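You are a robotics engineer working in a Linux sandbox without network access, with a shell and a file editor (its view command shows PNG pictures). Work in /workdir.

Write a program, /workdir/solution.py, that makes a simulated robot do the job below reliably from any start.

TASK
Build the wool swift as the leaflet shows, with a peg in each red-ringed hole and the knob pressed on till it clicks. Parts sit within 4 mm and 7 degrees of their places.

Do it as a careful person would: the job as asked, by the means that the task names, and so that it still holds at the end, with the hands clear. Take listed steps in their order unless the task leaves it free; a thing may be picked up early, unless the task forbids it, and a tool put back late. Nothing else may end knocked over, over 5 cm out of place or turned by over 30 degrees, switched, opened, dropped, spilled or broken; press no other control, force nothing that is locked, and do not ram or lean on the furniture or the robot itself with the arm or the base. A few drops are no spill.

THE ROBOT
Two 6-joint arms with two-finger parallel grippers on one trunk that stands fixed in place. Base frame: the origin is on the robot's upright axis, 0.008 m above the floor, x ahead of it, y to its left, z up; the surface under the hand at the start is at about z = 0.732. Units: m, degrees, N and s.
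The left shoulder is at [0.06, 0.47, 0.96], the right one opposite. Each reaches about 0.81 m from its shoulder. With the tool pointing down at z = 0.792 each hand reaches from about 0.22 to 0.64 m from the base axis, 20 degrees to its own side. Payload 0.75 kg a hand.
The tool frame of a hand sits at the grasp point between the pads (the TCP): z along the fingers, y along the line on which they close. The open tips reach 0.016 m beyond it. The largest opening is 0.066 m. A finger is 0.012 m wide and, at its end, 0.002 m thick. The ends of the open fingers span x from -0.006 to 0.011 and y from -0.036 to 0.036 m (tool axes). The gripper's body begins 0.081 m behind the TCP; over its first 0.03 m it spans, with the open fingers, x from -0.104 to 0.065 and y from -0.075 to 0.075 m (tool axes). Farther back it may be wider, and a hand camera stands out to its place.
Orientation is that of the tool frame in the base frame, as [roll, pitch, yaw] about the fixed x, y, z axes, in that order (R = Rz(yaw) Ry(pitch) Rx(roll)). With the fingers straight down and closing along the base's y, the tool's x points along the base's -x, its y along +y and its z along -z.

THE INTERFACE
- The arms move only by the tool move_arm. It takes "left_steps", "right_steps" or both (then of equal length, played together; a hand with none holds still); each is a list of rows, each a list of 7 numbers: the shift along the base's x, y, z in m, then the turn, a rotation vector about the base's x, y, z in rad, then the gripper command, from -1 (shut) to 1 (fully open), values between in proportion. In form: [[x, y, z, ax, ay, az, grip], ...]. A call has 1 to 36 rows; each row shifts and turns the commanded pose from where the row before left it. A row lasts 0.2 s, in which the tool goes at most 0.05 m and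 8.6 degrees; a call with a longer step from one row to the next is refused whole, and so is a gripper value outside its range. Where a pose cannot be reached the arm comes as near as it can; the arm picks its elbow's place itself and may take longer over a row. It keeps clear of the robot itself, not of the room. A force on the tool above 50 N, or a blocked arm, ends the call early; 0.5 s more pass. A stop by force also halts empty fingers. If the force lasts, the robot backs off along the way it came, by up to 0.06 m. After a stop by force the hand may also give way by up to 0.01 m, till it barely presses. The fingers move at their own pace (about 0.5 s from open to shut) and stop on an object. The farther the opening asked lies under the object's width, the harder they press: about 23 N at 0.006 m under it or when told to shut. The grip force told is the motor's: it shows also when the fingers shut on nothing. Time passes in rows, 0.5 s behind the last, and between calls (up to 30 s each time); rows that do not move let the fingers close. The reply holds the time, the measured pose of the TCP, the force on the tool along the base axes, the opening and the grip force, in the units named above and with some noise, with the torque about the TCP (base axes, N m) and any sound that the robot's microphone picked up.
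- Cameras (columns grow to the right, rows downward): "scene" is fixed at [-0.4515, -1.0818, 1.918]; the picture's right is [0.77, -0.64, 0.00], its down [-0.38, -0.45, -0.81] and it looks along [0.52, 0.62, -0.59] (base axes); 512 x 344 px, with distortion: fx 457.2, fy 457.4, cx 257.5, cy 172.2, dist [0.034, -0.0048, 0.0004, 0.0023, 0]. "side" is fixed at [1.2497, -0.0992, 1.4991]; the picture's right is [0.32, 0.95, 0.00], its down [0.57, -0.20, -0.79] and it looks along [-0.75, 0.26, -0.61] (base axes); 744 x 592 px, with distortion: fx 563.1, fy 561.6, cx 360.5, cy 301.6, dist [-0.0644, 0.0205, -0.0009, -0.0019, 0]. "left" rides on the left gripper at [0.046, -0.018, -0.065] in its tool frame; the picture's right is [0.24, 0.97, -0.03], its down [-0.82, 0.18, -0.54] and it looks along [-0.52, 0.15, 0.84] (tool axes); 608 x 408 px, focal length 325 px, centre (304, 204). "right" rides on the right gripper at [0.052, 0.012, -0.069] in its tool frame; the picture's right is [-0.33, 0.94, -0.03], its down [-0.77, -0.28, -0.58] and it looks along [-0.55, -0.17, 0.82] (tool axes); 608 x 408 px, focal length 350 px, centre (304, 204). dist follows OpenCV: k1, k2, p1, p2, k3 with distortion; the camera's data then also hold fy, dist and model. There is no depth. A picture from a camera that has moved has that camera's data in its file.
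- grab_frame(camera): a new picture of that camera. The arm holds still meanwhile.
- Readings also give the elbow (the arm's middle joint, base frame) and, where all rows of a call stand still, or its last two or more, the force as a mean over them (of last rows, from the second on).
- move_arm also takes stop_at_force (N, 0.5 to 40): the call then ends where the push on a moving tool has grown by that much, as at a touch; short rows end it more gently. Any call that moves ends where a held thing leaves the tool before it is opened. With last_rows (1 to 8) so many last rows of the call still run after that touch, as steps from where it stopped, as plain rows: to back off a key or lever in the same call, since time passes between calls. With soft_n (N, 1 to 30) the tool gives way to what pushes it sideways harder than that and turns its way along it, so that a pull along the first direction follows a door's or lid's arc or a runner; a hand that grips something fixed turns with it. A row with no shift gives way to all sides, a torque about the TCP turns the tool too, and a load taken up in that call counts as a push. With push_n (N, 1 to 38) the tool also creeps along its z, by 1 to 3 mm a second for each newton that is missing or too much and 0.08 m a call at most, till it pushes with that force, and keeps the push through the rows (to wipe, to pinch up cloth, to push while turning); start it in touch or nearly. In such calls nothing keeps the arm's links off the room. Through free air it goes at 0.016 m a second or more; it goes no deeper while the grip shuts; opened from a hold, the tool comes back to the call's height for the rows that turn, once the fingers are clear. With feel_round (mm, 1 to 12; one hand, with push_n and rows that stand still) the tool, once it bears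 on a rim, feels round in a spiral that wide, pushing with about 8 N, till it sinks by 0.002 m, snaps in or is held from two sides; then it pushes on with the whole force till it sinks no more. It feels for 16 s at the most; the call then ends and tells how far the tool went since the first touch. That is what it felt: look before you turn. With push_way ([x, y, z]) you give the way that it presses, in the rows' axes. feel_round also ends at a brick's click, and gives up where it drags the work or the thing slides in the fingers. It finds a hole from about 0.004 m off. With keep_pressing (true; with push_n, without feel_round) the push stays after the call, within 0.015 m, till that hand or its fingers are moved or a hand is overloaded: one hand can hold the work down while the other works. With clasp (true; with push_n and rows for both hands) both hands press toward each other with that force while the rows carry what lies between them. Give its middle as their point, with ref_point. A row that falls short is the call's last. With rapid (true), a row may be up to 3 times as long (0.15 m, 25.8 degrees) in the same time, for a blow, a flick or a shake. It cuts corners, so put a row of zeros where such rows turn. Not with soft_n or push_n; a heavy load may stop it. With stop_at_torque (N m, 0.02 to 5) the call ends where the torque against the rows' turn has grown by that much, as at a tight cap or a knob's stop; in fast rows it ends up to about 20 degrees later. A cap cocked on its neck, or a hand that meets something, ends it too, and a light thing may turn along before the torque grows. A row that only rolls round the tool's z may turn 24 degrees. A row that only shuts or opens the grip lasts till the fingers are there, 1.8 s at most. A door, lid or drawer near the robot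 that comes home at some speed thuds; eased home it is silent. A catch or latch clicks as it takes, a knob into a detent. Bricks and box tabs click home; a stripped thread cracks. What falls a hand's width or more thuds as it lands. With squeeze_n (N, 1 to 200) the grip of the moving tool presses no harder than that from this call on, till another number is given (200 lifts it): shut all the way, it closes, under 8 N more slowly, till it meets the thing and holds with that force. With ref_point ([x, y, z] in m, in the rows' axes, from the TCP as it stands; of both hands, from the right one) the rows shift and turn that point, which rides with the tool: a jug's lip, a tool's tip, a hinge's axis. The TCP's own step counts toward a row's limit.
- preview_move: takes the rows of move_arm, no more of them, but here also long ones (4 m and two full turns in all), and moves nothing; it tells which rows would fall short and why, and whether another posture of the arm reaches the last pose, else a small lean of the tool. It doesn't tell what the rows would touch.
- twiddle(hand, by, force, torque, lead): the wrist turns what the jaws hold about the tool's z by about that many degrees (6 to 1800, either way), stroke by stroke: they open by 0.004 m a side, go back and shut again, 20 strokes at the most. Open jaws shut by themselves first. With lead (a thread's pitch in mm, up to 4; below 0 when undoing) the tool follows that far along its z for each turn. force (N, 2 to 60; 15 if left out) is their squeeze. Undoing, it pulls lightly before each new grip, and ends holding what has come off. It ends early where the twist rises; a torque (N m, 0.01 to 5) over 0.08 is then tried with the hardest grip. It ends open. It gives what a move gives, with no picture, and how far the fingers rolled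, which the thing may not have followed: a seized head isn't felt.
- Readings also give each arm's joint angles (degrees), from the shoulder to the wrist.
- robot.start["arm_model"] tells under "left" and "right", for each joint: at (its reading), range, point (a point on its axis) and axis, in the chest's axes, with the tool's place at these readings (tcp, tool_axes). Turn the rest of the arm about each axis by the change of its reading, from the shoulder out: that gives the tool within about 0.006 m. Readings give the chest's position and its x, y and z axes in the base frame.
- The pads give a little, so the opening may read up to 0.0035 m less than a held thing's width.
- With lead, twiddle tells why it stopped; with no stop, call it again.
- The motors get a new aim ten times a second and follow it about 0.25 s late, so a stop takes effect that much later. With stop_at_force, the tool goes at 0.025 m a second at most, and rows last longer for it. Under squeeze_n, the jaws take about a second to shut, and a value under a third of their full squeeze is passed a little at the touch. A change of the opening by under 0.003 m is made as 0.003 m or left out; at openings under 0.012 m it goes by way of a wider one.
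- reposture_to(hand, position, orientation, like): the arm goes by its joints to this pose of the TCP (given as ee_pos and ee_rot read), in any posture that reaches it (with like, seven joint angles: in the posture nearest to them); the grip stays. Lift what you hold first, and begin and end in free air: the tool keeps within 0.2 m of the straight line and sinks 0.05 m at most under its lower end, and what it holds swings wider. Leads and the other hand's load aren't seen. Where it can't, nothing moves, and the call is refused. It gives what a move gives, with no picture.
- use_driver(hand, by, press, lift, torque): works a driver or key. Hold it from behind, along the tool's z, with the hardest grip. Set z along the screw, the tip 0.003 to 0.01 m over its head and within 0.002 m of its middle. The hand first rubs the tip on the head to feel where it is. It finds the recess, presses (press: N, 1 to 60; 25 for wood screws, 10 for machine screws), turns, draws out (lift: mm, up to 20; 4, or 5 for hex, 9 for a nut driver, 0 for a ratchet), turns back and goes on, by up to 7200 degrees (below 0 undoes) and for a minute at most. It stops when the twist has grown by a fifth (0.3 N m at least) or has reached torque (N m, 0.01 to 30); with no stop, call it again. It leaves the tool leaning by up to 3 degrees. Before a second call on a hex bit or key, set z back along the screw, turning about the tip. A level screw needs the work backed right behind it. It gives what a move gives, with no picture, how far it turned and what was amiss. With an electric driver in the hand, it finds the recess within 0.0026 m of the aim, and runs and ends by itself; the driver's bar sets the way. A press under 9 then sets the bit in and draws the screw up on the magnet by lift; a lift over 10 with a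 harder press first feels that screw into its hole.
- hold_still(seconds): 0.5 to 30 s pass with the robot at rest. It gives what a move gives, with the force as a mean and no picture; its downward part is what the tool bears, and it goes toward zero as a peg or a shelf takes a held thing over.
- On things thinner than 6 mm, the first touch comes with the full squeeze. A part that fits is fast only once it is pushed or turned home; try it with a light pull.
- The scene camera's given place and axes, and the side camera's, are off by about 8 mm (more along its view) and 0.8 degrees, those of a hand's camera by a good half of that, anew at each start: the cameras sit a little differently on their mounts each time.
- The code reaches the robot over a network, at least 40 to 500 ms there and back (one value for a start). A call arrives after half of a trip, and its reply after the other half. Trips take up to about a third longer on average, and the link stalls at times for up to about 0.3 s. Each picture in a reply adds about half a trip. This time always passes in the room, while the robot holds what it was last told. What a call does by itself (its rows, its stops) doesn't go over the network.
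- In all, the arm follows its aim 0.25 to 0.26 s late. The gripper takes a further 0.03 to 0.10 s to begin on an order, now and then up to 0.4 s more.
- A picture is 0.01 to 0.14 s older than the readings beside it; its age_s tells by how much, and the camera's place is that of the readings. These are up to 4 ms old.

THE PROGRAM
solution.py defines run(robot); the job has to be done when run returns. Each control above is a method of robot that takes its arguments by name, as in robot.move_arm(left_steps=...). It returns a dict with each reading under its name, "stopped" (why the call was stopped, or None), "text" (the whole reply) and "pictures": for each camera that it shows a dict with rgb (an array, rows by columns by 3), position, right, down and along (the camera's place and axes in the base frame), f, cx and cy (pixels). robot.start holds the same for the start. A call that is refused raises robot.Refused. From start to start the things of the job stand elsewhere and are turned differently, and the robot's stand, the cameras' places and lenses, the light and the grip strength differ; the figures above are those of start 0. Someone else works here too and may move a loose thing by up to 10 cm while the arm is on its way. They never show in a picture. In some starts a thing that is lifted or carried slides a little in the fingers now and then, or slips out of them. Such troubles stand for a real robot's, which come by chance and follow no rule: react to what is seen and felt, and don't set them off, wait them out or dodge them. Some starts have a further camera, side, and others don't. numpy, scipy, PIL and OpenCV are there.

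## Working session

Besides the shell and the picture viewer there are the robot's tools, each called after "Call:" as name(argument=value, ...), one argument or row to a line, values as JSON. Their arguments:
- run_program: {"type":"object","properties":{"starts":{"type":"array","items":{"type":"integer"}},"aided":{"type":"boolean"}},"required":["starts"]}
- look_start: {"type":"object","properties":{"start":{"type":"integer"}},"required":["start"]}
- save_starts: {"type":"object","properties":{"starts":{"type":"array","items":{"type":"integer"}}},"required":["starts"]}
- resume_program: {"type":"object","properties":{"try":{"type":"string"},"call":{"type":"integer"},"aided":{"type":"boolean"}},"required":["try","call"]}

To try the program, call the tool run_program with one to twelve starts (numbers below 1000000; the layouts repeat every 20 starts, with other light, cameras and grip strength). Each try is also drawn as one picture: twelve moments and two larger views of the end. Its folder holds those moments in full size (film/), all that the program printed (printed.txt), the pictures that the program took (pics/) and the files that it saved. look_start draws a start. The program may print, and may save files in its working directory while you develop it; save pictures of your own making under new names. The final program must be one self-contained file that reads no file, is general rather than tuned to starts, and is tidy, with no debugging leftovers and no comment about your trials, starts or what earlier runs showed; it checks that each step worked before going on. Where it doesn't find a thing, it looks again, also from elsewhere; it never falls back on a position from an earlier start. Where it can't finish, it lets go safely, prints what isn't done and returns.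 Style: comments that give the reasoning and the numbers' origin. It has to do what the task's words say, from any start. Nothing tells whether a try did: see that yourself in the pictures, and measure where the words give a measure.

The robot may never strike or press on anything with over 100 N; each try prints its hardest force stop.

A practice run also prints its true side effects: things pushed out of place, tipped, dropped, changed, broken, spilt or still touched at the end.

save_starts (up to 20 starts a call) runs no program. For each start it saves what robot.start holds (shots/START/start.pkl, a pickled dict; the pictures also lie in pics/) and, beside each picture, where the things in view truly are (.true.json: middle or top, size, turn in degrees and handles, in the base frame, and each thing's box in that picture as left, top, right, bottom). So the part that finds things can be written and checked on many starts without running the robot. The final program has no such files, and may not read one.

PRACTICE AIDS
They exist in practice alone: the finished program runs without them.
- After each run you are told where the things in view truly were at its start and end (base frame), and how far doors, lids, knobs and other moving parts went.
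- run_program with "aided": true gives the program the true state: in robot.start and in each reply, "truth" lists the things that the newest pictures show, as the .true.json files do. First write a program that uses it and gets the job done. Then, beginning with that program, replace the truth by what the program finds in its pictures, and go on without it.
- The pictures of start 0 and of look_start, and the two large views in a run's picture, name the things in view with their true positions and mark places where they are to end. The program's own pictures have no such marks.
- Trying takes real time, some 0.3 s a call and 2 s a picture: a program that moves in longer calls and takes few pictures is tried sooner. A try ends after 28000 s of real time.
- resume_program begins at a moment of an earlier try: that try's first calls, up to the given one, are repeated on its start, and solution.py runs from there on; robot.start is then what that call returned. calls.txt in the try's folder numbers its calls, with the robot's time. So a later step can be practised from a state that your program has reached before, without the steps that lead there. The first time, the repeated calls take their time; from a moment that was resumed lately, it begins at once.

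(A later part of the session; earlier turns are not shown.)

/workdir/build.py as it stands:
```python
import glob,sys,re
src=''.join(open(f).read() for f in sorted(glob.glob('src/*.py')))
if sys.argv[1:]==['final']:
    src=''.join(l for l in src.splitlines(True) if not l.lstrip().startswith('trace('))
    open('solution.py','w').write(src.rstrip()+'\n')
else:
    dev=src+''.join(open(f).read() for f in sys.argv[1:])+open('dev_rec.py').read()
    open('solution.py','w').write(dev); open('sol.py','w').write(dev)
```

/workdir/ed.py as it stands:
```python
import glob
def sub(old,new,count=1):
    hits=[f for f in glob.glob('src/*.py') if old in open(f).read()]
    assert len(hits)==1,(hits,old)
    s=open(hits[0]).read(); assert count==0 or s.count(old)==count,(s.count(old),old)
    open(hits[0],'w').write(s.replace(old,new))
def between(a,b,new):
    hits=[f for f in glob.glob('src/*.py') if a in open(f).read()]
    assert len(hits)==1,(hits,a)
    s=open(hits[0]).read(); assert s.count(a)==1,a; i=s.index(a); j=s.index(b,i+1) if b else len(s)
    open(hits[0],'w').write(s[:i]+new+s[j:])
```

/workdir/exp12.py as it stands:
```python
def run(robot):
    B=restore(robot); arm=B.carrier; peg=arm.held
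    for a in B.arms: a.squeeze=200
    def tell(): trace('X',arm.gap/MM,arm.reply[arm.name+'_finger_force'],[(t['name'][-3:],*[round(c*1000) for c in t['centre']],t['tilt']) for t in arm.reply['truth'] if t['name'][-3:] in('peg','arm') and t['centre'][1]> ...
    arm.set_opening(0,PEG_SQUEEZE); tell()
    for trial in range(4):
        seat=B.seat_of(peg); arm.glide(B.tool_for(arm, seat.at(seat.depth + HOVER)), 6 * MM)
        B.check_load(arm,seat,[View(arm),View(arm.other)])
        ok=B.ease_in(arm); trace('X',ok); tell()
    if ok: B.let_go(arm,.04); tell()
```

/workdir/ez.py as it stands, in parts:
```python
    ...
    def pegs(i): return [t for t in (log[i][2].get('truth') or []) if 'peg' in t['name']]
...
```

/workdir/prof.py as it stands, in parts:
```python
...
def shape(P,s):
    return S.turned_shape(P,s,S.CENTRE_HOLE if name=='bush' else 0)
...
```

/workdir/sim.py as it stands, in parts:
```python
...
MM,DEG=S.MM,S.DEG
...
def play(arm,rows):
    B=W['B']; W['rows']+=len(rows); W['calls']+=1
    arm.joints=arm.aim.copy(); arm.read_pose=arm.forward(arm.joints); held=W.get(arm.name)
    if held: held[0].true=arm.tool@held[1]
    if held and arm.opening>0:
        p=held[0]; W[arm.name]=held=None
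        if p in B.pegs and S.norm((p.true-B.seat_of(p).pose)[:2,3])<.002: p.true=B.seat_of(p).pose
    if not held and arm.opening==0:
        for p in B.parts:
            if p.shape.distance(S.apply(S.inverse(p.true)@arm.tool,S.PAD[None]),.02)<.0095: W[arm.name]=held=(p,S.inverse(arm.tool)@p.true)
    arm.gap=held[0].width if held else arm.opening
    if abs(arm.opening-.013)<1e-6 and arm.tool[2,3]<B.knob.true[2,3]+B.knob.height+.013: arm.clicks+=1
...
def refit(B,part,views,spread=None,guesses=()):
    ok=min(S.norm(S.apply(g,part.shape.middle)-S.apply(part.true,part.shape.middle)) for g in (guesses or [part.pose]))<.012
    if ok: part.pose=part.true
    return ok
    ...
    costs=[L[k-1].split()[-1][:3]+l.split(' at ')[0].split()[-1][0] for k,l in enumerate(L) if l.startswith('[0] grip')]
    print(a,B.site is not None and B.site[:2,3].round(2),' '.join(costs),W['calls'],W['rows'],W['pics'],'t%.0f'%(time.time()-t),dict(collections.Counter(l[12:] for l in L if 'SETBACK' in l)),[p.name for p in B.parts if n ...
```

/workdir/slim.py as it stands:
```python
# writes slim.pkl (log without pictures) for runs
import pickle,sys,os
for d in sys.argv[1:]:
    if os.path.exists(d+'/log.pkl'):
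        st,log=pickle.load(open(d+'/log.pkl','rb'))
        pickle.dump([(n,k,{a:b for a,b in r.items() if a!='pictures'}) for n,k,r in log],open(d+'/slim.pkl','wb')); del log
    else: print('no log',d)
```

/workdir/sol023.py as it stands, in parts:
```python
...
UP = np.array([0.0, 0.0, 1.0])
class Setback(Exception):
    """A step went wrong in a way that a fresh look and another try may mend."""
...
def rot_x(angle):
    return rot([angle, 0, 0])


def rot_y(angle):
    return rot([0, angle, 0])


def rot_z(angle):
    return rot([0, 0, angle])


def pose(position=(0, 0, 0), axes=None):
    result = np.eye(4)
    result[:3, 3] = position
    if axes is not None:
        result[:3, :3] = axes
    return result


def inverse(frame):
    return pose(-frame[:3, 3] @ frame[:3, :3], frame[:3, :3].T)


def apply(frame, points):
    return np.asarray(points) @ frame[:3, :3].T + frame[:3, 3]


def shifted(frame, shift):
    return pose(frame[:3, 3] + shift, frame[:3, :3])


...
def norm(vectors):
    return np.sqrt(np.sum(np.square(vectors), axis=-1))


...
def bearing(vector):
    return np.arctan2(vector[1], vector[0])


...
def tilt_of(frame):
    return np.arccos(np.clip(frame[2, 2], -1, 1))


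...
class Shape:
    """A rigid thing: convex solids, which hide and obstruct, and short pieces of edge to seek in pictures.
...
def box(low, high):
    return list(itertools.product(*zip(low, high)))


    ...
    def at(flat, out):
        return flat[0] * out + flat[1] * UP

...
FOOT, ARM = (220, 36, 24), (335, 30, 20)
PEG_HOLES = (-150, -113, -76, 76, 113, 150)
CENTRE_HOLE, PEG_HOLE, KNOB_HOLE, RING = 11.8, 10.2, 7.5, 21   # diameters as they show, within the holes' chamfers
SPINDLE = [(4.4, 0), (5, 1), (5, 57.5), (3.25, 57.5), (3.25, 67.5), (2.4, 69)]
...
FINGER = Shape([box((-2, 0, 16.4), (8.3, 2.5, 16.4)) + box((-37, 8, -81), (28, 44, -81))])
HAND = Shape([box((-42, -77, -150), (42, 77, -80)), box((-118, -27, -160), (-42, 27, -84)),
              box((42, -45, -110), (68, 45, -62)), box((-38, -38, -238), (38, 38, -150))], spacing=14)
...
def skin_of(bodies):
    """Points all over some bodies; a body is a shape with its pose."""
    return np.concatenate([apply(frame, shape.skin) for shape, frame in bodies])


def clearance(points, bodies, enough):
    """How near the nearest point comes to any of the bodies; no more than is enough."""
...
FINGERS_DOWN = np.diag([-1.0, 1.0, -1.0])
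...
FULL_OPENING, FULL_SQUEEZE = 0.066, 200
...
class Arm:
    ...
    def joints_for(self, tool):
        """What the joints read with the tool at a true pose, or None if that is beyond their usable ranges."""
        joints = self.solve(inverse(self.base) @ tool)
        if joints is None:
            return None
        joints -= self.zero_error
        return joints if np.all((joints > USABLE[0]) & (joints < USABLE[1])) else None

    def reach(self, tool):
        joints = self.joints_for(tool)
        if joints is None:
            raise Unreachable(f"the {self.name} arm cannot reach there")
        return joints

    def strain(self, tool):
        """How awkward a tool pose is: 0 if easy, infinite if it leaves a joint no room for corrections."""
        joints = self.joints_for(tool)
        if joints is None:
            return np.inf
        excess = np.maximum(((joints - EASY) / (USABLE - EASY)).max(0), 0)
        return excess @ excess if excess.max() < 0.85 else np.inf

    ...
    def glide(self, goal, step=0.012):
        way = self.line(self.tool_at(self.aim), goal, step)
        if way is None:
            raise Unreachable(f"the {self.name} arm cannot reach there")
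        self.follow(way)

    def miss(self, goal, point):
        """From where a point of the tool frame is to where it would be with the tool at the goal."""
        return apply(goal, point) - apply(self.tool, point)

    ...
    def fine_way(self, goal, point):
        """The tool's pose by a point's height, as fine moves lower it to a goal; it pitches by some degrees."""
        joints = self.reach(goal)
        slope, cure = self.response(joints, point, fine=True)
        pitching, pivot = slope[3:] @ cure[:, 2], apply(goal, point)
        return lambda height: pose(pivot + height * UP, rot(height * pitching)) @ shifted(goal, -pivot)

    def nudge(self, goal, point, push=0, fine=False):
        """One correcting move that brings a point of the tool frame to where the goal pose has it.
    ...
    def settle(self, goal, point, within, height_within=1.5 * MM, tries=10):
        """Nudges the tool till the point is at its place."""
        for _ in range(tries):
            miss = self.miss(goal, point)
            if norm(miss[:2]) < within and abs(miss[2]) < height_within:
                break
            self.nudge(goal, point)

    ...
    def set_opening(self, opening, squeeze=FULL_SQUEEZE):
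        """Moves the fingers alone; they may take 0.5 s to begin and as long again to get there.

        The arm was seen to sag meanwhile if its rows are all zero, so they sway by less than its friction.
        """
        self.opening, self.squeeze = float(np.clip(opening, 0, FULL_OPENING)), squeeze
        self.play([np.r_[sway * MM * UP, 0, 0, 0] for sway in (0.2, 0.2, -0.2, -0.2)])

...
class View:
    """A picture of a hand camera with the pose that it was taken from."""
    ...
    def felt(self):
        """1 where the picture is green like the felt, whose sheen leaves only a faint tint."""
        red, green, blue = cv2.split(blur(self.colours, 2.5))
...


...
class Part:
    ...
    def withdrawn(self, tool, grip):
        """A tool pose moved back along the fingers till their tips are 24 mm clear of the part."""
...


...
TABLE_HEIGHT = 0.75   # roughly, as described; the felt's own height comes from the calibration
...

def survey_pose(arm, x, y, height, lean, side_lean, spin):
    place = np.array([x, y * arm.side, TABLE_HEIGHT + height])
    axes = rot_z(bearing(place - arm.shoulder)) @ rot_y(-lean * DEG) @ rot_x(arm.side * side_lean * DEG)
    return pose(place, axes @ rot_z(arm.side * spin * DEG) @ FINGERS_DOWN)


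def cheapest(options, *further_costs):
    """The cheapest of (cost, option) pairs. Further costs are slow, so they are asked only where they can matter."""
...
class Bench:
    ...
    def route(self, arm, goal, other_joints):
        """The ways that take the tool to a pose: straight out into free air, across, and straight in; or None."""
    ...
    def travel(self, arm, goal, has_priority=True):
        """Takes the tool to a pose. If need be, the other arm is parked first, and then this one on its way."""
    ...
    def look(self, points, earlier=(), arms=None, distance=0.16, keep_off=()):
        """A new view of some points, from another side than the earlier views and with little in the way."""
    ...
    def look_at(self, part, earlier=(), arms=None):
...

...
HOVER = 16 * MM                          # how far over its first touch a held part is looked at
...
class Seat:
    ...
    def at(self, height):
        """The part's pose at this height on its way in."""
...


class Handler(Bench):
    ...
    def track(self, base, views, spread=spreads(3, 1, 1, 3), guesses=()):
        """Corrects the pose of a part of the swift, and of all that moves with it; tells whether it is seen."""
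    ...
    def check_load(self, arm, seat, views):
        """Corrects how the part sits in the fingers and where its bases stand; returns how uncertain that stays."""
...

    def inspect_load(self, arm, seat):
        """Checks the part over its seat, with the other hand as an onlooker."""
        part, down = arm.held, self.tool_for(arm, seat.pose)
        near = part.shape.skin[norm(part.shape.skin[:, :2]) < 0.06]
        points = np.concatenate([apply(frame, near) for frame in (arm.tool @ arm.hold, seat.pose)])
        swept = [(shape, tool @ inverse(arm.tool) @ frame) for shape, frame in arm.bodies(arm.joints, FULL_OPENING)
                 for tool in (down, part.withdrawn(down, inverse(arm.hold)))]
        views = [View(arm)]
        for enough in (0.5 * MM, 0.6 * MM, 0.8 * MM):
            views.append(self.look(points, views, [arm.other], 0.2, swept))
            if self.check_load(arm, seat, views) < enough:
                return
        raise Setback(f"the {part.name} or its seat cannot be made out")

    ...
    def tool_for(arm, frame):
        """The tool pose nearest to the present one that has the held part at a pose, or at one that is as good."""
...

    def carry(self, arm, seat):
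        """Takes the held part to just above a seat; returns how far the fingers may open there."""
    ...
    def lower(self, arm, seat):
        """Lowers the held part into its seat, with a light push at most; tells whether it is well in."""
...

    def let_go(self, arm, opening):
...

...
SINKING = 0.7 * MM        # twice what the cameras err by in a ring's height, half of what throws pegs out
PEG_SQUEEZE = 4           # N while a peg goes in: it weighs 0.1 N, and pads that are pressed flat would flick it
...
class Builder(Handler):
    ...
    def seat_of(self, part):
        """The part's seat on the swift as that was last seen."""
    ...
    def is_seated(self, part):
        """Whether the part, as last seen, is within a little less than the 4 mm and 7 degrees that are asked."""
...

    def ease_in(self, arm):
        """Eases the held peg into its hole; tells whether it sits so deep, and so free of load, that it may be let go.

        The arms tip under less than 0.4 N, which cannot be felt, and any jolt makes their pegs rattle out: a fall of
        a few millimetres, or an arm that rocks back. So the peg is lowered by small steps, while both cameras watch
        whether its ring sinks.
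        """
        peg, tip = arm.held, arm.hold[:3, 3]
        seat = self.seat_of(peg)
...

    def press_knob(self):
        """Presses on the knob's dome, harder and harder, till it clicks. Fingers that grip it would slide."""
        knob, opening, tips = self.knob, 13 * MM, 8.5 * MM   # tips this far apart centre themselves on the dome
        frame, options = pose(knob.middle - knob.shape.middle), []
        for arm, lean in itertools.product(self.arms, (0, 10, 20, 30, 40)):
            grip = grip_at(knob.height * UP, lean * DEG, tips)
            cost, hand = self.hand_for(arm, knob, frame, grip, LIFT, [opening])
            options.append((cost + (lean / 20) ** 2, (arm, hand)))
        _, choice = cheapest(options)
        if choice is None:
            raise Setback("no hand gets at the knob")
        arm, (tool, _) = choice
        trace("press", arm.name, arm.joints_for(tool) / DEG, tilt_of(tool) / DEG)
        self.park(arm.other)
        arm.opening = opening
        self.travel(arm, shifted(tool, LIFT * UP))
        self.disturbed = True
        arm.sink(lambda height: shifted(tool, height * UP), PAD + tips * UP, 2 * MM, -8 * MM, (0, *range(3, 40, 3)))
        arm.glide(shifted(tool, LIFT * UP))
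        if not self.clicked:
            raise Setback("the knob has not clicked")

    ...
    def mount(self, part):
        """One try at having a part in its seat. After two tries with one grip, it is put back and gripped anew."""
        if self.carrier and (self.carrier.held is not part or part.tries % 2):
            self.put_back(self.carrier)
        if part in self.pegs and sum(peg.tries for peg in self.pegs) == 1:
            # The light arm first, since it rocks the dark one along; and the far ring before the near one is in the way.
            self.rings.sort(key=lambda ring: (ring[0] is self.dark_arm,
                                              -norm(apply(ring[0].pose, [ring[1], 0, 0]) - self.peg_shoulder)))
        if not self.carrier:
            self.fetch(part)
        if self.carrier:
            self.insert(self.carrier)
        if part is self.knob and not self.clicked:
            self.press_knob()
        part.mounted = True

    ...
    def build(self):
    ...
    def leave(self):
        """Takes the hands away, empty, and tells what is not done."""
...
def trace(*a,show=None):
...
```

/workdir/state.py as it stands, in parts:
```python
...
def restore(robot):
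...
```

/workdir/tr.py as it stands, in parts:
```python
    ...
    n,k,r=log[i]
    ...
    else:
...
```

```bash
cd /workdir && export OMP_NUM_THREADS=1 && python - <<'E'
from ed import *
# --- shared helpers
sub('''    def inspect_load(self, arm, seat):
        """Checks the part over its seat, with the other hand as an onlooker."""
        part, down = arm.held, self.tool_for(arm, seat.pose)
        near = part.shape.skin[norm(part.shape.skin[:, :2]) < 0.06]
        points = np.concatenate([apply(frame, near) for frame in (arm.tool @ arm.hold, seat.pose)])
        swept = [(shape, tool @ inverse(arm.tool) @ frame) for shape, frame in arm.bodies(arm.joints, FULL_OPENING)
                 for tool in (down, part.withdrawn(down, inverse(arm.hold)))]
        views = [View(arm)]
        for enough in (0.5 * MM, 0.6 * MM, 0.8 * MM):
            views.append(self.look(points, views, [arm.other], 0.2, swept))
''','''    def swept(self, arm, seat):
        """The room that an arm takes up as it puts its part into a seat and backs off."""
        down = self.tool_for(arm, seat.pose)
        return [(shape, tool @ inverse(arm.tool) @ frame) for shape, frame in arm.bodies(arm.joints, FULL_OPENING)
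                for tool in (down, arm.held.withdrawn(down, inverse(arm.hold)))]

    def inspect_load(self, arm, seat):
        """Checks the part over its seat, with the other hand as an onlooker."""
        part, views = arm.held, [View(arm)]
        near = part.shape.skin[norm(part.shape.skin[:, :2]) < 0.06]
        points = np.concatenate([apply(frame, near) for frame in (arm.tool @ arm.hold, seat.pose)])
        for enough in (0.5 * MM, 0.6 * MM, 0.8 * MM):
            views.append(self.look(points, views, [arm.other], 0.2, self.swept(arm, seat)))
''',1)
between('    def ease_in(self, arm):','    def press_knob(self):','''    def steady(self, arm, peg):
        """Rests the free hand's shut fingers on the other end of a peg's arm, if they get there; tells whether so.

        The arms see-saw under less than 0.4 N, which cannot be felt. If one springs back, as when a peg that has
        caught on the hole's edge slips in, the jolt makes all other pegs rattle out. Steadied, it cannot tip.
        """
        bar, place = self.rings[self.pegs.index(peg)]
        things, busy = self.bodies(bar) + self.ground + self.clutter, self.swept(arm.other, self.seat_of(peg))
        options = []
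        for rank, along in enumerate(LANDS):
            spot = apply(bar.pose, [-np.sign(place) * along * self.scale * MM, 0, bar.height])
            for lean, side_lean, spin in itertools.product(range(-10, 51, 10), range(-30, 31, 15), range(-90, 91, 30)):
                axes = leaning(arm, spot, lean, side_lean, spin)
                tip = FINGERTIPS[np.argmin(FINGERTIPS @ axes[2])]
                tool = pose(spot - axes @ tip, axes)
                options.append((arm.strain(tool) + 0.3 * rank ** 2 + 2 * (1 + axes[2, 2]), (tool, tip)))

        def crowding(option):
            bodies = arm.bodies(arm.reach(option[0]), 0)
            room = min(clearance(skin_of(bodies), things, 0.04), clearance(skin_of(bodies[2:]), [bar.body], 0.04),
                       clearance(skin_of(bodies), busy, 0.055) - 0.015)
            return (0.04 / room - 1) ** 2 if room > 0.012 else np.inf

        def cut_off(option):
            return np.inf if self.route(arm, shifted(option[0], HOVER * UP), arm.other.joints) is None else 0

        arm.set_opening(0)
        _, choice = cheapest(options, crowding, cut_off)
        trace("steady", peg.name, "cost", _, choice and arm.joints_for(choice[0]) / DEG)
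        if choice is None:
            arm.set_opening(FULL_OPENING)
            return False
        tool, tip = choice
        self.travel(arm, shifted(tool, HOVER * UP), has_priority=False)
        arm.glide(shifted(tool, 7 * MM * UP), 6 * MM)
        arm.settle(shifted(tool, 4 * MM * UP), tip, 2 * MM)
        for height in np.arange(3, -7, -0.8) * MM:
            arm.nudge(shifted(tool, height * UP), tip, fine=True)
            trace("   rest", -arm.miss(tool, tip) / MM)
            if arm.miss(tool, tip)[2] > MM:
                break
        self.track(bar, [View(arm), View(arm.other)])
        return True

    def ease_in(self, arm):
        """Eases the held peg into an arm that is not steadied; tells whether it is so far in that it may be let go.

        It is lowered by small steps, while both cameras watch whether its ring sinks. It is let go only just over
        its seat, since even a fall of some millimetres may make it rattle out again.
        """
        peg, tip = arm.held, arm.hold[:3, 3]
        seat = self.seat_of(peg)
        level, wanted = seat.pose[2, 3], seat.depth + 4 * MM   # of the untouched seat, and of the tip above that
        way, inside = arm.fine_way(self.tool_for(arm, seat.pose), tip), False
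        arm.glide(way(wanted + 3 * MM), 6 * MM)
        arm.settle(way(wanted), tip, MM)
        for _ in range(40):
            self.check_load(arm, seat, [View(arm), View(arm.other)])
            seat, seen = self.seat_of(peg), arm.tool
            to_go = (seen @ arm.hold)[2, 3] - seat.pose[2, 3]
            if to_go > seat.depth:
                level = seat.pose[2, 3]
            sunk = level - seat.pose[2, 3] - min(to_go, 0)
            trace("ease", "to go", to_go / MM, "sunk", sunk / MM, "off", ((seen @ arm.hold) - seat.pose)[:2, 3] / MM, "wanted", wanted / MM, "tilt", tilt_of(seen @ arm.hold) / DEG, "askew", tilt_of(way(to_go) @ inverse(seen)) / DEG)
            inside = to_go < seat.depth - 3.5 * MM   # the chamfers of hole and peg are 2 mm deep together
            if to_go < 2.5 * MM and sunk < SINKING if inside else sunk > SINKING:
                break
            if not inside:
                tip = arm.hold[:3, 3]
                way = arm.fine_way(self.tool_for(arm, seat.at(sunk)), tip)
            for _ in range(6):
                wanted += 0.6 * MM if sunk > SINKING else -0.6 * MM
                arm.nudge(way(wanted), tip, fine=True)
                if sunk > SINKING or abs(arm.miss(seen, tip)[2]) > 0.6 * MM:
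                    break
        return inside

    def insert(self, arm):
        """Puts the held part into its seat, and looks whether it is there."""
        part, helper = arm.held, arm.other
        opening = self.carry(arm, self.seat_of(part))
        if part in self.pegs:
            arm.set_opening(0, PEG_SQUEEZE)
        self.disturbed = True
        for _ in range(3):
            self.inspect_load(arm, self.seat_of(part))
            steadied = part in self.pegs and self.steady(helper, part)
            seat = self.seat_of(part)
            if self.ease_in(arm) if part in self.pegs and not steadied else self.lower(arm, seat):
                self.let_go(arm, opening)
            else:
                arm.glide(self.tool_for(arm, seat.at(seat.depth + HOVER)), 6 * MM)
            if steadied:
                helper.glide(shifted(helper.tool, HOVER * UP), 2 * MM)
            if not arm.held:
                break
        else:
            raise Setback(f"the {part.name} does not go in")
        part.pose = self.seat_of(part).pose
        views = [View(arm)]
        views.append(self.look_at(part, views, [helper]) if steadied else View(helper))
        for base in seat.bases:
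            self.track(base, views)
        if not (self.refit(part, views) and self.is_seated(part)):
            raise Setback(f"the {part.name} is not seen in its seat")
        self.disturbed = False

''')
sub('''def survey_pose(arm, x, y, height, lean, side_lean, spin):
    place = np.array([x, y * arm.side, TABLE_HEIGHT + height])
    axes = rot_z(bearing(place - arm.shoulder)) @ rot_y(-lean * DEG) @ rot_x(arm.side * side_lean * DEG)
    return pose(place, axes @ rot_z(arm.side * spin * DEG) @ FINGERS_DOWN)
''','''def leaning(arm, place, lean, side_lean, spin):
    """The axes of a tool at a place that leans outward and sideways, and is spun, by so many degrees."""
    axes = rot_z(bearing(place - arm.shoulder)) @ rot_y(-lean * DEG) @ rot_x(arm.side * side_lean * DEG)
    return axes @ rot_z(arm.side * spin * DEG) @ FINGERS_DOWN


def survey_pose(arm, x, y, height, *angles):
    place = np.array([x, y * arm.side, TABLE_HEIGHT + height])
    return pose(place, leaning(arm, place, *angles))
''',1)
sub('''PEG_HOLES = (-150, -113, -76, 76, 113, 150)
''','''PEG_HOLES, LANDS = (-150, -113, -76, 76, 113, 150), (131, 161, 95)   # along an arm; the lands are clear of holes
''',1)
sub('''HAND = Shape(''','''FINGERTIPS = np.array(box((-2, -2.5, 16.4), (8.3, 2.5, 16.4))) * MM   # their corners when they are shut
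HAND = Shape(''',1)
sub('''            # The light arm first, since it rocks the dark one along; and the far ring before the near one is in the way.
            self.rings.sort(key=lambda ring: (ring[0] is self.dark_arm,
                                              -norm(apply(ring[0].pose, [ring[1], 0, 0]) - self.peg_shoulder)))
''','''            # First the ring on the helping hand's side, which that cannot steady, then the one next to the robot.
            order = [0.3, np.sign(self.peg_shoulder[1]), 0]
            self.rings.sort(key=lambda ring: apply(ring[0].pose, [ring[1], 0, 0]) @ order)
''',1)
E
sed -i "s/    print(a,B.site is not None/    costs+=['S'+l.split()[5][:3] for l in L if l.startswith('[0] steady')]; costs.insert(0,'%d'%(S.bearing(B.site[:3,0])\/DEG))\n    print(a,B.site is not None/" sim.py
python build.py && (python sim.py 0 1 2 3 4 5 6 7 8 9 > v/s1.txt 2>&1 & python sim.py 10 11 12 13 14 15 16 17 18 19 > v/s2.txt 2>&1; wait; cat v/s1.txt v/s2.txt | cut -c1-260)
```

```text
0 [ 0.38 -0.04] 59 0.5r 1.2l 0.4r 1.8r 0.9l 1.6l 2.2r 0.3r 0.2r 0.2r 0.2r Sinf S0.6 Sinf S1.6 350 2081 188 t33 {} []
1 [0.4 0. ] 59 0.5r 2.0l 0.3r 5.8r 0.6l 1.1l 0.7r 0.5r 0.2r 0.5r 0.2r 0.2l 0.6l Sinf S0.4 S1.3 S1.7 S1.7 S0.9 422 2656 167 t40 {} []
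2 [0.36 0.04] 10 0.5l 1.1l 0.4r 1.7r 0.5l 1.8l 1.7r 0.3r 1.1r 0.2r 0.2r Sinf Sinf S2.0 S1.9 350 2037 190 t35 {} []
3 [0.4  0.04] 40 1.6l 3.8l 0.5r 1.7r 0.5l 1.0l 1.1r 1.7r 0.2r 0.5r 0.2r Sinf S1.0 S2.5 S1.9 349 2153 146 t32 {} []
4 [ 0.44 -0.02] 50 1.5l 0.5r 1.0l 0.4r 1.6r 0.9l 1.3l 1.5r 0.6r 0.2r 0.4r 0.2r Sinf S1.6 S1.0 S2.1 361 2296 152 t34 {} []
5 [0.4  0.08] 59 0.5l 1.7l 0.6r 2.0r 0.5l 1.0l 1.0r 2.2r 0.2r 1.6r 0.2r Sinf S0.1 S1.4 S2.2 344 2175 134 t32 {} []
6 [ 0.39 -0.04] 50 1.1r 1.8l 0.4r 2.1r 0.7l 1.5l 0.8r 0.3r 0.2r 0.2r 0.2r Sinf S1.2 S4.5 S1.9 345 2319 146 t35 {} []
7 [0.42 0.02] 59 0.7l 2.4l 0.4r 1.4r 0.6l 1.0l 0.8r 0.8r 0.2r 0.7r 0.2r Sinf S0.4 S0.9 S1.7 347 2182 146 t29 {} []
8 [ 0.45 -0.04] 50 0.5r 1.1l 0.4r 1.7r 1.0l 2.4l 1.0r 0.5r 0.2r 0.4r 0.2r Sinf S4.8 S0.8 S1.9 351 2171 136 t29 {} []
9 [0.48 0.  ] 50 2.2l 0.7r 1.2l 0.5r 4.4r 1.7l 1.9l 0.9r 1.7r 0.2r 1.0r 0.3r Sinf Sinf S0.8 S2.1 365 2186 184 t29 {} []
10 [0.4  0.04] 70 1.0l 1.4l 0.4r 4.5r 0.5l 0.9l 0.8r 1.1r 1.3r 0.2r 0.3r Sinf S1.4 S3.0 S2.4 346 2148 144 t36 {} []
11 [0.42 0.08] 59 1.6l 1.7l 0.5l 4.9l 0.5l 1.1l 0.8l 2.5r 0.2r 1.9r 0.2r Sinf S2.4 S1.1 S2.2 344 2139 140 t37 {} []
12 [0.4 0. ] 59 0.5r 1.1l 0.4r 1.6r 0.6l 1.2l 1.5r 0.5r 0.2r 0.5r 0.2r 0.2l 0.6l Sinf S0.4 S1.3 S1.7 S1.8 S1.0 420 2604 167 t45 {} []
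13 [0.45 0.02] 59 1.2l 1.8l 0.5r 5.6l 0.6l 1.2l 8.9r 1.1r 0.2r 1.4r 0.4r 0.2l 0.2l Sinf S0.5 S1.0 S2.0 S0.7 Sinf 439 2648 191 t41 {} []
14 [0.42 0.02] 50 0.9l 1.1l 0.4r 2.0r 0.6l 1.2l 3.0r 1.0r 0.2r 0.6r 0.2r Sinf S0.8 S1.8 S2.3 344 2081 134 t33 {} []
15 [ 0.48 -0.04] 50 0.5r 1.3l 0.4r 3.4r 1.3l 2.7l 1.0r 0.7r 0.2r 0.7r 0.2r Sinf Sinf S0.8 S1.9 353 2139 164 t31 {} []
16 [ 0.42 -0.04] 50 0.5r 1.2l 0.4r 1.5r 0.9l 6.0l 0.8r 0.4r 0.2r 0.3r 0.2r Sinf S1.6 S1.2 S2.2 345 2136 146 t31 {} []
17 [ 0.44 -0.04] 59 1.2r 1.2l 0.4r 1.5r 1.2l 4.3l 0.9r 0.4r 0.2r 0.5r 0.2r 0.2l 0.8r Sinf S6.9 S1.3 S1.7 S1.6 S1.1 426 2687 169 t40 {} []
18 [ 0.42 -0.02] 59 0.7r 1.2l 0.4r 1.5r 0.7l 1.5l 5.4r 3.5r 0.4r 0.2r 0.5r 0.2r Sinf S0.5 S1.3 S1.4 363 2387 152 t55 {} []
19 [0.38 0.06] 59 0.5l 1.1l 0.5r 1.7r 0.5l 0.9l 1.1r 1.2r 0.2r 0.8r 0.2r Sinf S0.3 S4.0 S2.1 347 2240 134 t34 {} []
```

```bash
cd /workdir && cat state.py; sed -i 's/    if not held and arm.opening==0:/    if not held and arm.opening==0 and arm.gap>0:/' sim.py; grep -n -e "press " -e "grip peg" runs/023_start114/trace.txt | cut -c1-60; grep -A14 "press " runs/023_start114/trace.txt | tail -7 | cut -c1-100
```

```text
# state.py RUN CALL: replays the run's own code up to a call; writes st_RUN_CALL.py, whose restore(robot) gives the Builder for resume_program
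import sys,importlib.util,pickle,numpy as np,base64
from replay import *
run,stop=sys.argv[1],int(sys.argv[2])
spec=importlib.util.spec_from_file_location('sol',f'runs/{run}/solution.py'); S=importlib.util.module_from_spec(spec); sys.modules['sol']=S; spec.loader.exec_module(S)
S._OUT=open('v/state_trace.txt','w'); R=Replay(run,stop); B=S.Builder(R)
try: B.build()
except End: pass
print('replayed to',R.i)
st=dict(B={k:getattr(B,k) for k in('level','board','scale','site','peg_shoulder')},rings=[(B.parts.index(b),x) for b,x in B.rings],
 parts=[(p.pose,p.mounted,p.tries) for p in B.parts],
 arms=[({k:v for k,v in a.__dict__.items() if k not in('robot','other','held','reply')},B.parts.index(a.held) if a.held else None) for a in B.arms])
open(f'st_{run}_{stop}.py','w').write(f'''

def restore(robot):
    import pickle,base64
    st=pickle.loads(base64.b64decode({base64.b64encode(pickle.dumps(st))!r}))
    pic=dict(right=[1,0,0],down=[0,1,0],along=[0,0,1],position=[0,0,0]); robot.start['pictures']=dict(left=pic,right=pic)
    B=Builder(robot); B.__dict__.update(st['B']); B.furnish(); B.make_kit(); B.rings=[(B.parts[i],x) for i,x in st['rings']]
    for b in (B.light_arm,B.dark_arm): b.shape=b.make_shape((-113,113))
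    for p,s in zip(B.parts,st['parts']): p.pose,p.mounted,p.tries=s
    for a,(d,h) in zip(B.arms,st['arms']): a.__dict__.update(d); a.held=None if h is None else B.parts[h]; a.read(robot.start)
    return B
''')
382:[365] press left [51.7 45.2 61.1 -0.4 63.6  6.9] 170.0
411:[402] grip peg 1 right at [ 0.  0. 50.] lean 40.0 play 2
494:[490] grip peg 2 right at [ 0.  0. 50.] lean 15.0 play 2
561:[572] grip peg 3 right at [ 0.  0. 50.] lean 30.0 play 2
632:[649] grip peg 4 right at [ 0.  0. 50.] lean 20.0 play 2
[380]    sink 3 -0.408 [-0.9  1.5] [0.8, 0.1, 5.3]
[381]    sink 6 -0.808 [-0.8  1.3] [9.5, -12.3, 5.5]
[382]    sink 9 -0.907 [-0.551  0.792] [10.0, -12.4, 5.1]
[383]    sink 12 -1.103 [ 0.251 -0.304] [10.1, -13.3, 9.0]
[384]    sink 15 -1.304 [ 0.469 -0.526] [8.8, -12.5, 13.9]
[385]    sink 18 -1.404 [ 0.45  -0.304] [7.2, -8.3, 16.8]
[386]    sink 21 -1.504 [ 0.351 -0.305] [4.0, -4.1, 21.8]
```

```bash
cd /workdir && export OMP_NUM_THREADS=1 && python tr.py 023_start114 385 392 knob | cut -c1-150; sed -n 386,392p runs/023_start114/calls.txt | cut -c1-80; grep -n "restore\|call" exp12.py | head -3; grep -c "" runs/023_start114/calls.txt
```

```text
385 l 1 -1.7 2.3 -10.4 g -0.6 -> 418.9 17.8 847.1 F 4 -4 22 gap 0.0135 0.4  (nob,419,17,818,2,-105)
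386 l 1 -2.0 2.5 -10.0 g -0.6 -> 418.9 17.5 846.4 F -7 10 23 gap 0.0135 0.3  (nob,420,16,818,1,-105)
387 l 1 -1.5 2.1 -7.1 g -0.6 -> 418.7 17.8 845.8 F -6 8 28 gap 0.0135 1.4 snap (nob,419,17,817,1,-105)
388 l 6 12.1 -15.2 105.1 g -0.6 -> 418.3 19.2 877.0 F -1 2 -6 gap 0.0132 0.1  (nob,419,17,818,1,-105)
389 l 6 -145.8 44.1 4.6 g -0.6 -> 276.4 60.3 897.1 F 4 -13 -1 gap 0.0132 0.2  
390 l 4 0.0 0.0 0.0 g 1.0 -> 276.5 60.1 897.9 F 4 -11 -2 gap 0.066 0.0  
386 618.5 s move_arm
387 619.4 s move_arm
388 620.2 s move_arm
389 622.1 s move_arm
390 624.4 s move_arm
391 626.3 s move_arm
392 626.4 s grab_frame
2:    B=restore(robot); arm=B.carrier; peg=arm.held
736
```

```bash
cd /workdir && export OMP_NUM_THREADS=1 && time python state.py 023_start114 389 && cat > exp13.py <<'E'


def run(robot):
    B=restore(robot); B.take_stock=lambda:None; B.disturbed=True
    B.build(); B.leave()
E
python build.py st_023_start114_389.py exp13.py
```

```text
replayed to 389
real	2m33.384s
user	2m31.688s
sys	0m3.062s
```

Call:
resume_program(
  try="023_start114",
  call=389,
  aided=true,
)

```text
start 114: the program ran to its end; ended at 1049 s after 284 calls; force stops 0; side effects: none; picture: runs/024_start114/film.png
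truly, at the start (base frame, m): swift foot middle [0.491, 0.09, 0.758], turned 90.0 degrees; cross foot middle [0.43, 0.293, 0.758], turned 177.0 degrees; steel spindle middle [0.412, -0.184, 0.78], turned -103.0 degrees; nylon bush middle [0.447, -0.151, 0.755], turned -89.0 degrees; swift arm middle [0.478, 0.35, 0.757], turned 166.0 degrees; swift arm middle [0.569, 0.5, 0.754], turned 22.0 degrees; skein peg middle [0.525, -0.212, 0.8], turned -92.0 degrees; skein peg middle [0.6, -0.215, 0.8], turned 5.0 degrees; skein peg middle [0.522, -0.279, 0.8], turned -92.0 degrees; skein peg middle [0.598, -0.282, 0.8], turned -92.0 degrees; red knob middle [0.601, -0.133, 0.759], turned 130.0 degrees; green work board middle [0.492, 0.054, 0.753], turned -92.0 degrees
truly, at the end (base frame, m): swift foot middle [0.417, 0.018, 0.758], turned 50.0 degrees; cross foot middle [0.417, 0.018, 0.758], turned 140.0 degrees; steel spindle middle [0.418, 0.017, 0.784], turned -31.0 degrees; nylon bush middle [0.418, 0.017, 0.777], turned -41.0 degrees; swift arm middle [0.419, 0.017, 0.794], turned 90.0 degrees; swift arm middle [0.419, 0.017, 0.794], turned -1.0 degrees; skein peg middle [0.313, 0.019, 0.844], turned -24.0 degrees; skein peg middle [0.42, -0.09, 0.843], turned -1.0 degrees; skein peg middle [0.419, 0.125, 0.843], turned -124.0 degrees; skein peg middle [0.527, 0.015, 0.842], turned -113.0 degrees; red knob middle [0.42, 0.017, 0.818], turned -105.0 degrees
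The swift is built.
```

```bash
cd /workdir && export OMP_NUM_THREADS=1 && grep -e steady -e " rest " -e " sink " -e " ease " -e "seated" -e SETB runs/024_start114/trace.txt | sed 's/  */ /g' | cut -c1-100 | sed -n '3,200p' | awk '{printf "%s | ", $0} NR%2==0{print ""}' | cut -c1-200
```

```text
[33] ease to go 15.866 sunk 0.0 off [-0.405 0.015] wanted 16.307 tilt 1.355 askew 0.351 | [41] ease to go 16.216 sunk 0.0 off [ 0.92 -0.086] wanted 12.707 tilt 0.938 askew 0.516 | 
[44] ease to go 14.712 sunk 0.0 off [0.567 1.088] wanted 12.107 tilt 0.537 askew 0.636 | [47] ease to go 12.057 sunk -0.011 off [0.093 0.14 ] wanted 11.507 tilt 0.623 askew 0.375 | 
[51] ease to go 11.108 sunk -0.072 off [0.031 0.068] wanted 10.307 tilt 0.618 askew 0.296 | [54] ease to go 10.624 sunk -0.04 off [-0.232 -0.226] wanted 9.707 tilt 0.779 askew 0.229 | 
[57] ease to go 10.035 sunk 0.043 off [-0.349 -0.42 ] wanted 9.107 tilt 0.772 askew 0.3 | [63] ease to go 9.295 sunk 0.048 off [ 0.293 -0.281] wanted 6.707 tilt 0.416 askew 0.362 | 
[66] ease to go 7.666 sunk 0.112 off [0.117 0.707] wanted 6.107 tilt 0.117 askew 0.414 | [74] ease to go 5.683 sunk 0.057 off [-0.082 0.216] wanted 2.507 tilt 0.035 askew 0.445 | 
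[77] ease to go 4.12 sunk -0.059 off [-0.281 -0.419] wanted 1.907 tilt 0.227 askew 0.327 | [82] ease to go 2.504 sunk -0.085 off [-0.219 -0.375] wanted 0.107 tilt 0.419 askew 0.206 | 
[87] ease to go 0.768 sunk 0.809 off [-0.55 -0.498] wanted -1.693 tilt 0.547 askew 0.218 | [90] ease to go 0.761 sunk 0.789 off [-0.56 -0.483] wanted -1.093 tilt 0.576 askew 0.218 | 
[93] ease to go 0.753 sunk 0.779 off [-0.503 -0.455] wanted -0.493 tilt 0.596 askew 0.218 | [96] ease to go 0.752 sunk 0.78 off [-0.512 -0.447] wanted 0.107 tilt 0.593 askew 0.218 | 
[99] ease to go 0.722 sunk 0.909 off [-0.5 -0.461] wanted 0.707 tilt 0.57 askew 0.216 | [102] ease to go 1.778 sunk -0.068 off [-0.401 0.494] wanted 1.307 tilt 0.418 askew 0.335 | 
[106] seated? peg 1 [-0.427 0.219 0.494] tilt 0.098 turn 0.138 | [111] seated? peg 2 [ 213.1 -230.7 -46. ] tilt 0.14 turn 1.99 | 
[128] steady peg 2 cost 0.883 [31.9 55.8 60.1 57.1 45.9 3.2] | [133] rest [1.1 0.5 2.9] | 
[134] rest [0.6 0.4 2.9] | [135] rest [0.5 0.1 3. ] | 
[136] rest [0.4 0.1 3. ] | [137] rest [ 0.1 -0.4 3.1] | 
[138] rest [ 0.9 -1.4 3.1] | [139] rest [ 0.9 -1.3 3. ] | 
[140] rest [-0.2 -0.5 1.7] | [141] rest [-0.04 0.028 -0.527] | 
[142] rest [-0.139 0.154 -0.844] | [143] rest [-0.142 0.128 -0.726] | 
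[144] rest [-0.142 0.128 -0.726] | [145] rest [ 0.2 -0.097 -0.799] | 
[150] sink 0 14.779 [0.127 0.538] [1.8, 1.7, 4.6] | [151] sink 0 13.287 [-0.246 -0.074] [2.7, 3.1, 4.2] | 
[152] sink 0 10.68 [0.487 0.483] [2.6, 3.6, 3.9] | [153] sink 0 7.284 [0.798 0.877] [0.2, -0.8, 3.0] | 
[154] sink 0 3.485 [0.707 0.934] [-0.7, -2.4, 3.5] | [155] sink 0 1.481 [0.49 0.413] [-3.5, -6.6, 3.6] | 
[156] sink 0 1.39 [ 0.381 -1.035] [0.1, -0.6, 3.9] | [157] sink 0 1.294 [ 0. -1.6] [1.1, 4.0, 7.1] | 
[158] sink 2 1.263 [-0.236 -1.121] [0.7, 4.7, 1.3] | [159] sink 4 1.146 [-0.122 -0.511] [-0.4, 0.3, 0.0] | 
[168] seated? peg 2 [-0.142 -0.008 0.473] tilt 0.416 turn 0.061 | [173] seated? peg 3 [ 72.6 -297.9 -42.2] tilt 0.133 turn 0.862 | 
[189] steady peg 3 cost 1.713 [ 72.7 29.9 98.3 -28.5 37.3 1.2] | [194] rest [ 0.8 -2.4 4.8] | 
[195] rest [ 0.8 -2.3 4.6] | [196] rest [ 0.8 -2.3 4.3] | 
[197] rest [ 0.3 -0.2 2.5] | [198] rest [-0.3 -0.4 2. ] | 
[199] rest [-0.2 -0.2 1.6] | [200] rest [-0.255 -0.246 0.905] | 
[201] rest [-0.008 -0.225 0.402] | [202] rest [-0.7 -0.6 -1.8] | 
[206] sink 0 14.557 [-0.366 -0.362] [3.7, 3.7, 3.3] | [207] sink 0 12.452 [0.28 0.532] [2.2, 2.2, 4.0] | 
[208] sink 0 7.428 [0.955 1.11 ] [-3.2, -4.8, 2.9] | [211] sink 0 1.261 [0.626 0.102] [-8.6, -7.9, 1.2] | 
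[212] sink 0 0.972 [ 0.062 -0.507] [-6.3, -6.6, 3.0] | [220] seated? peg 3 [ 0.183 -0.145 0.378] tilt 0.379 turn 0.128 | 
[225] seated? peg 4 [ 184.5 -125.2 -44. ] tilt 0.036 turn 2.832 | [240] steady peg 4 cost 2.226 [ 30.2 23.7 114.6 56.2 24. -1.8] | 
[248] rest [-0.4 0.5 3.3] | [249] rest [ 1. -1.3 3.5] | 
[250] rest [ 1.4 -1.8 4.1] | [251] rest [ 1.2 -1.5 3.4] | 
[252] rest [ 0.3 -1.4 2.6] | [253] rest [-0.2 -0.8 2.3] | 
[254] rest [-0.4 1.4 -0.3] | [255] rest [-0.326 0.779 -1.033] | 
[261] sink 0 13.816 [-0.373 -0.543] [1.7, 2.8, 3.5] | [262] sink 0 11.232 [-0.283 0.007] [1.7, 3.7, 4.7] | 
[263] sink 0 7.524 [-0.216 0.165] [-1.8, -1.8, 2.0] | [264] sink 0 5.539 [0.155 0.405] [1.6, 4.0, 4.1] | 
[265] sink 0 3.054 [0.322 0.35 ] [1.1, 0.8, 4.0] | [266] sink 0 0.543 [0.394 0.48 ] [-0.8, 2.6, 4.0] | 
[275] seated? peg 4 [ 0.213 -0.243 0.047] tilt 0.112 turn 0.15 | [282] seated? peg 4 [ 2.6 0.5 -1.6] tilt 0.262 turn 0.173 | 
[282] seated? peg 3 [0.313 0.281 0.637] tilt 0.32 turn 0.196 | [282] seated? peg 2 [-0.014 0.211 0.739] tilt 0.495 turn 0.582 | 
[282] seated? peg 1 [-2.6 0.8 1.5] tilt 0.402 turn 0.147 | 
```

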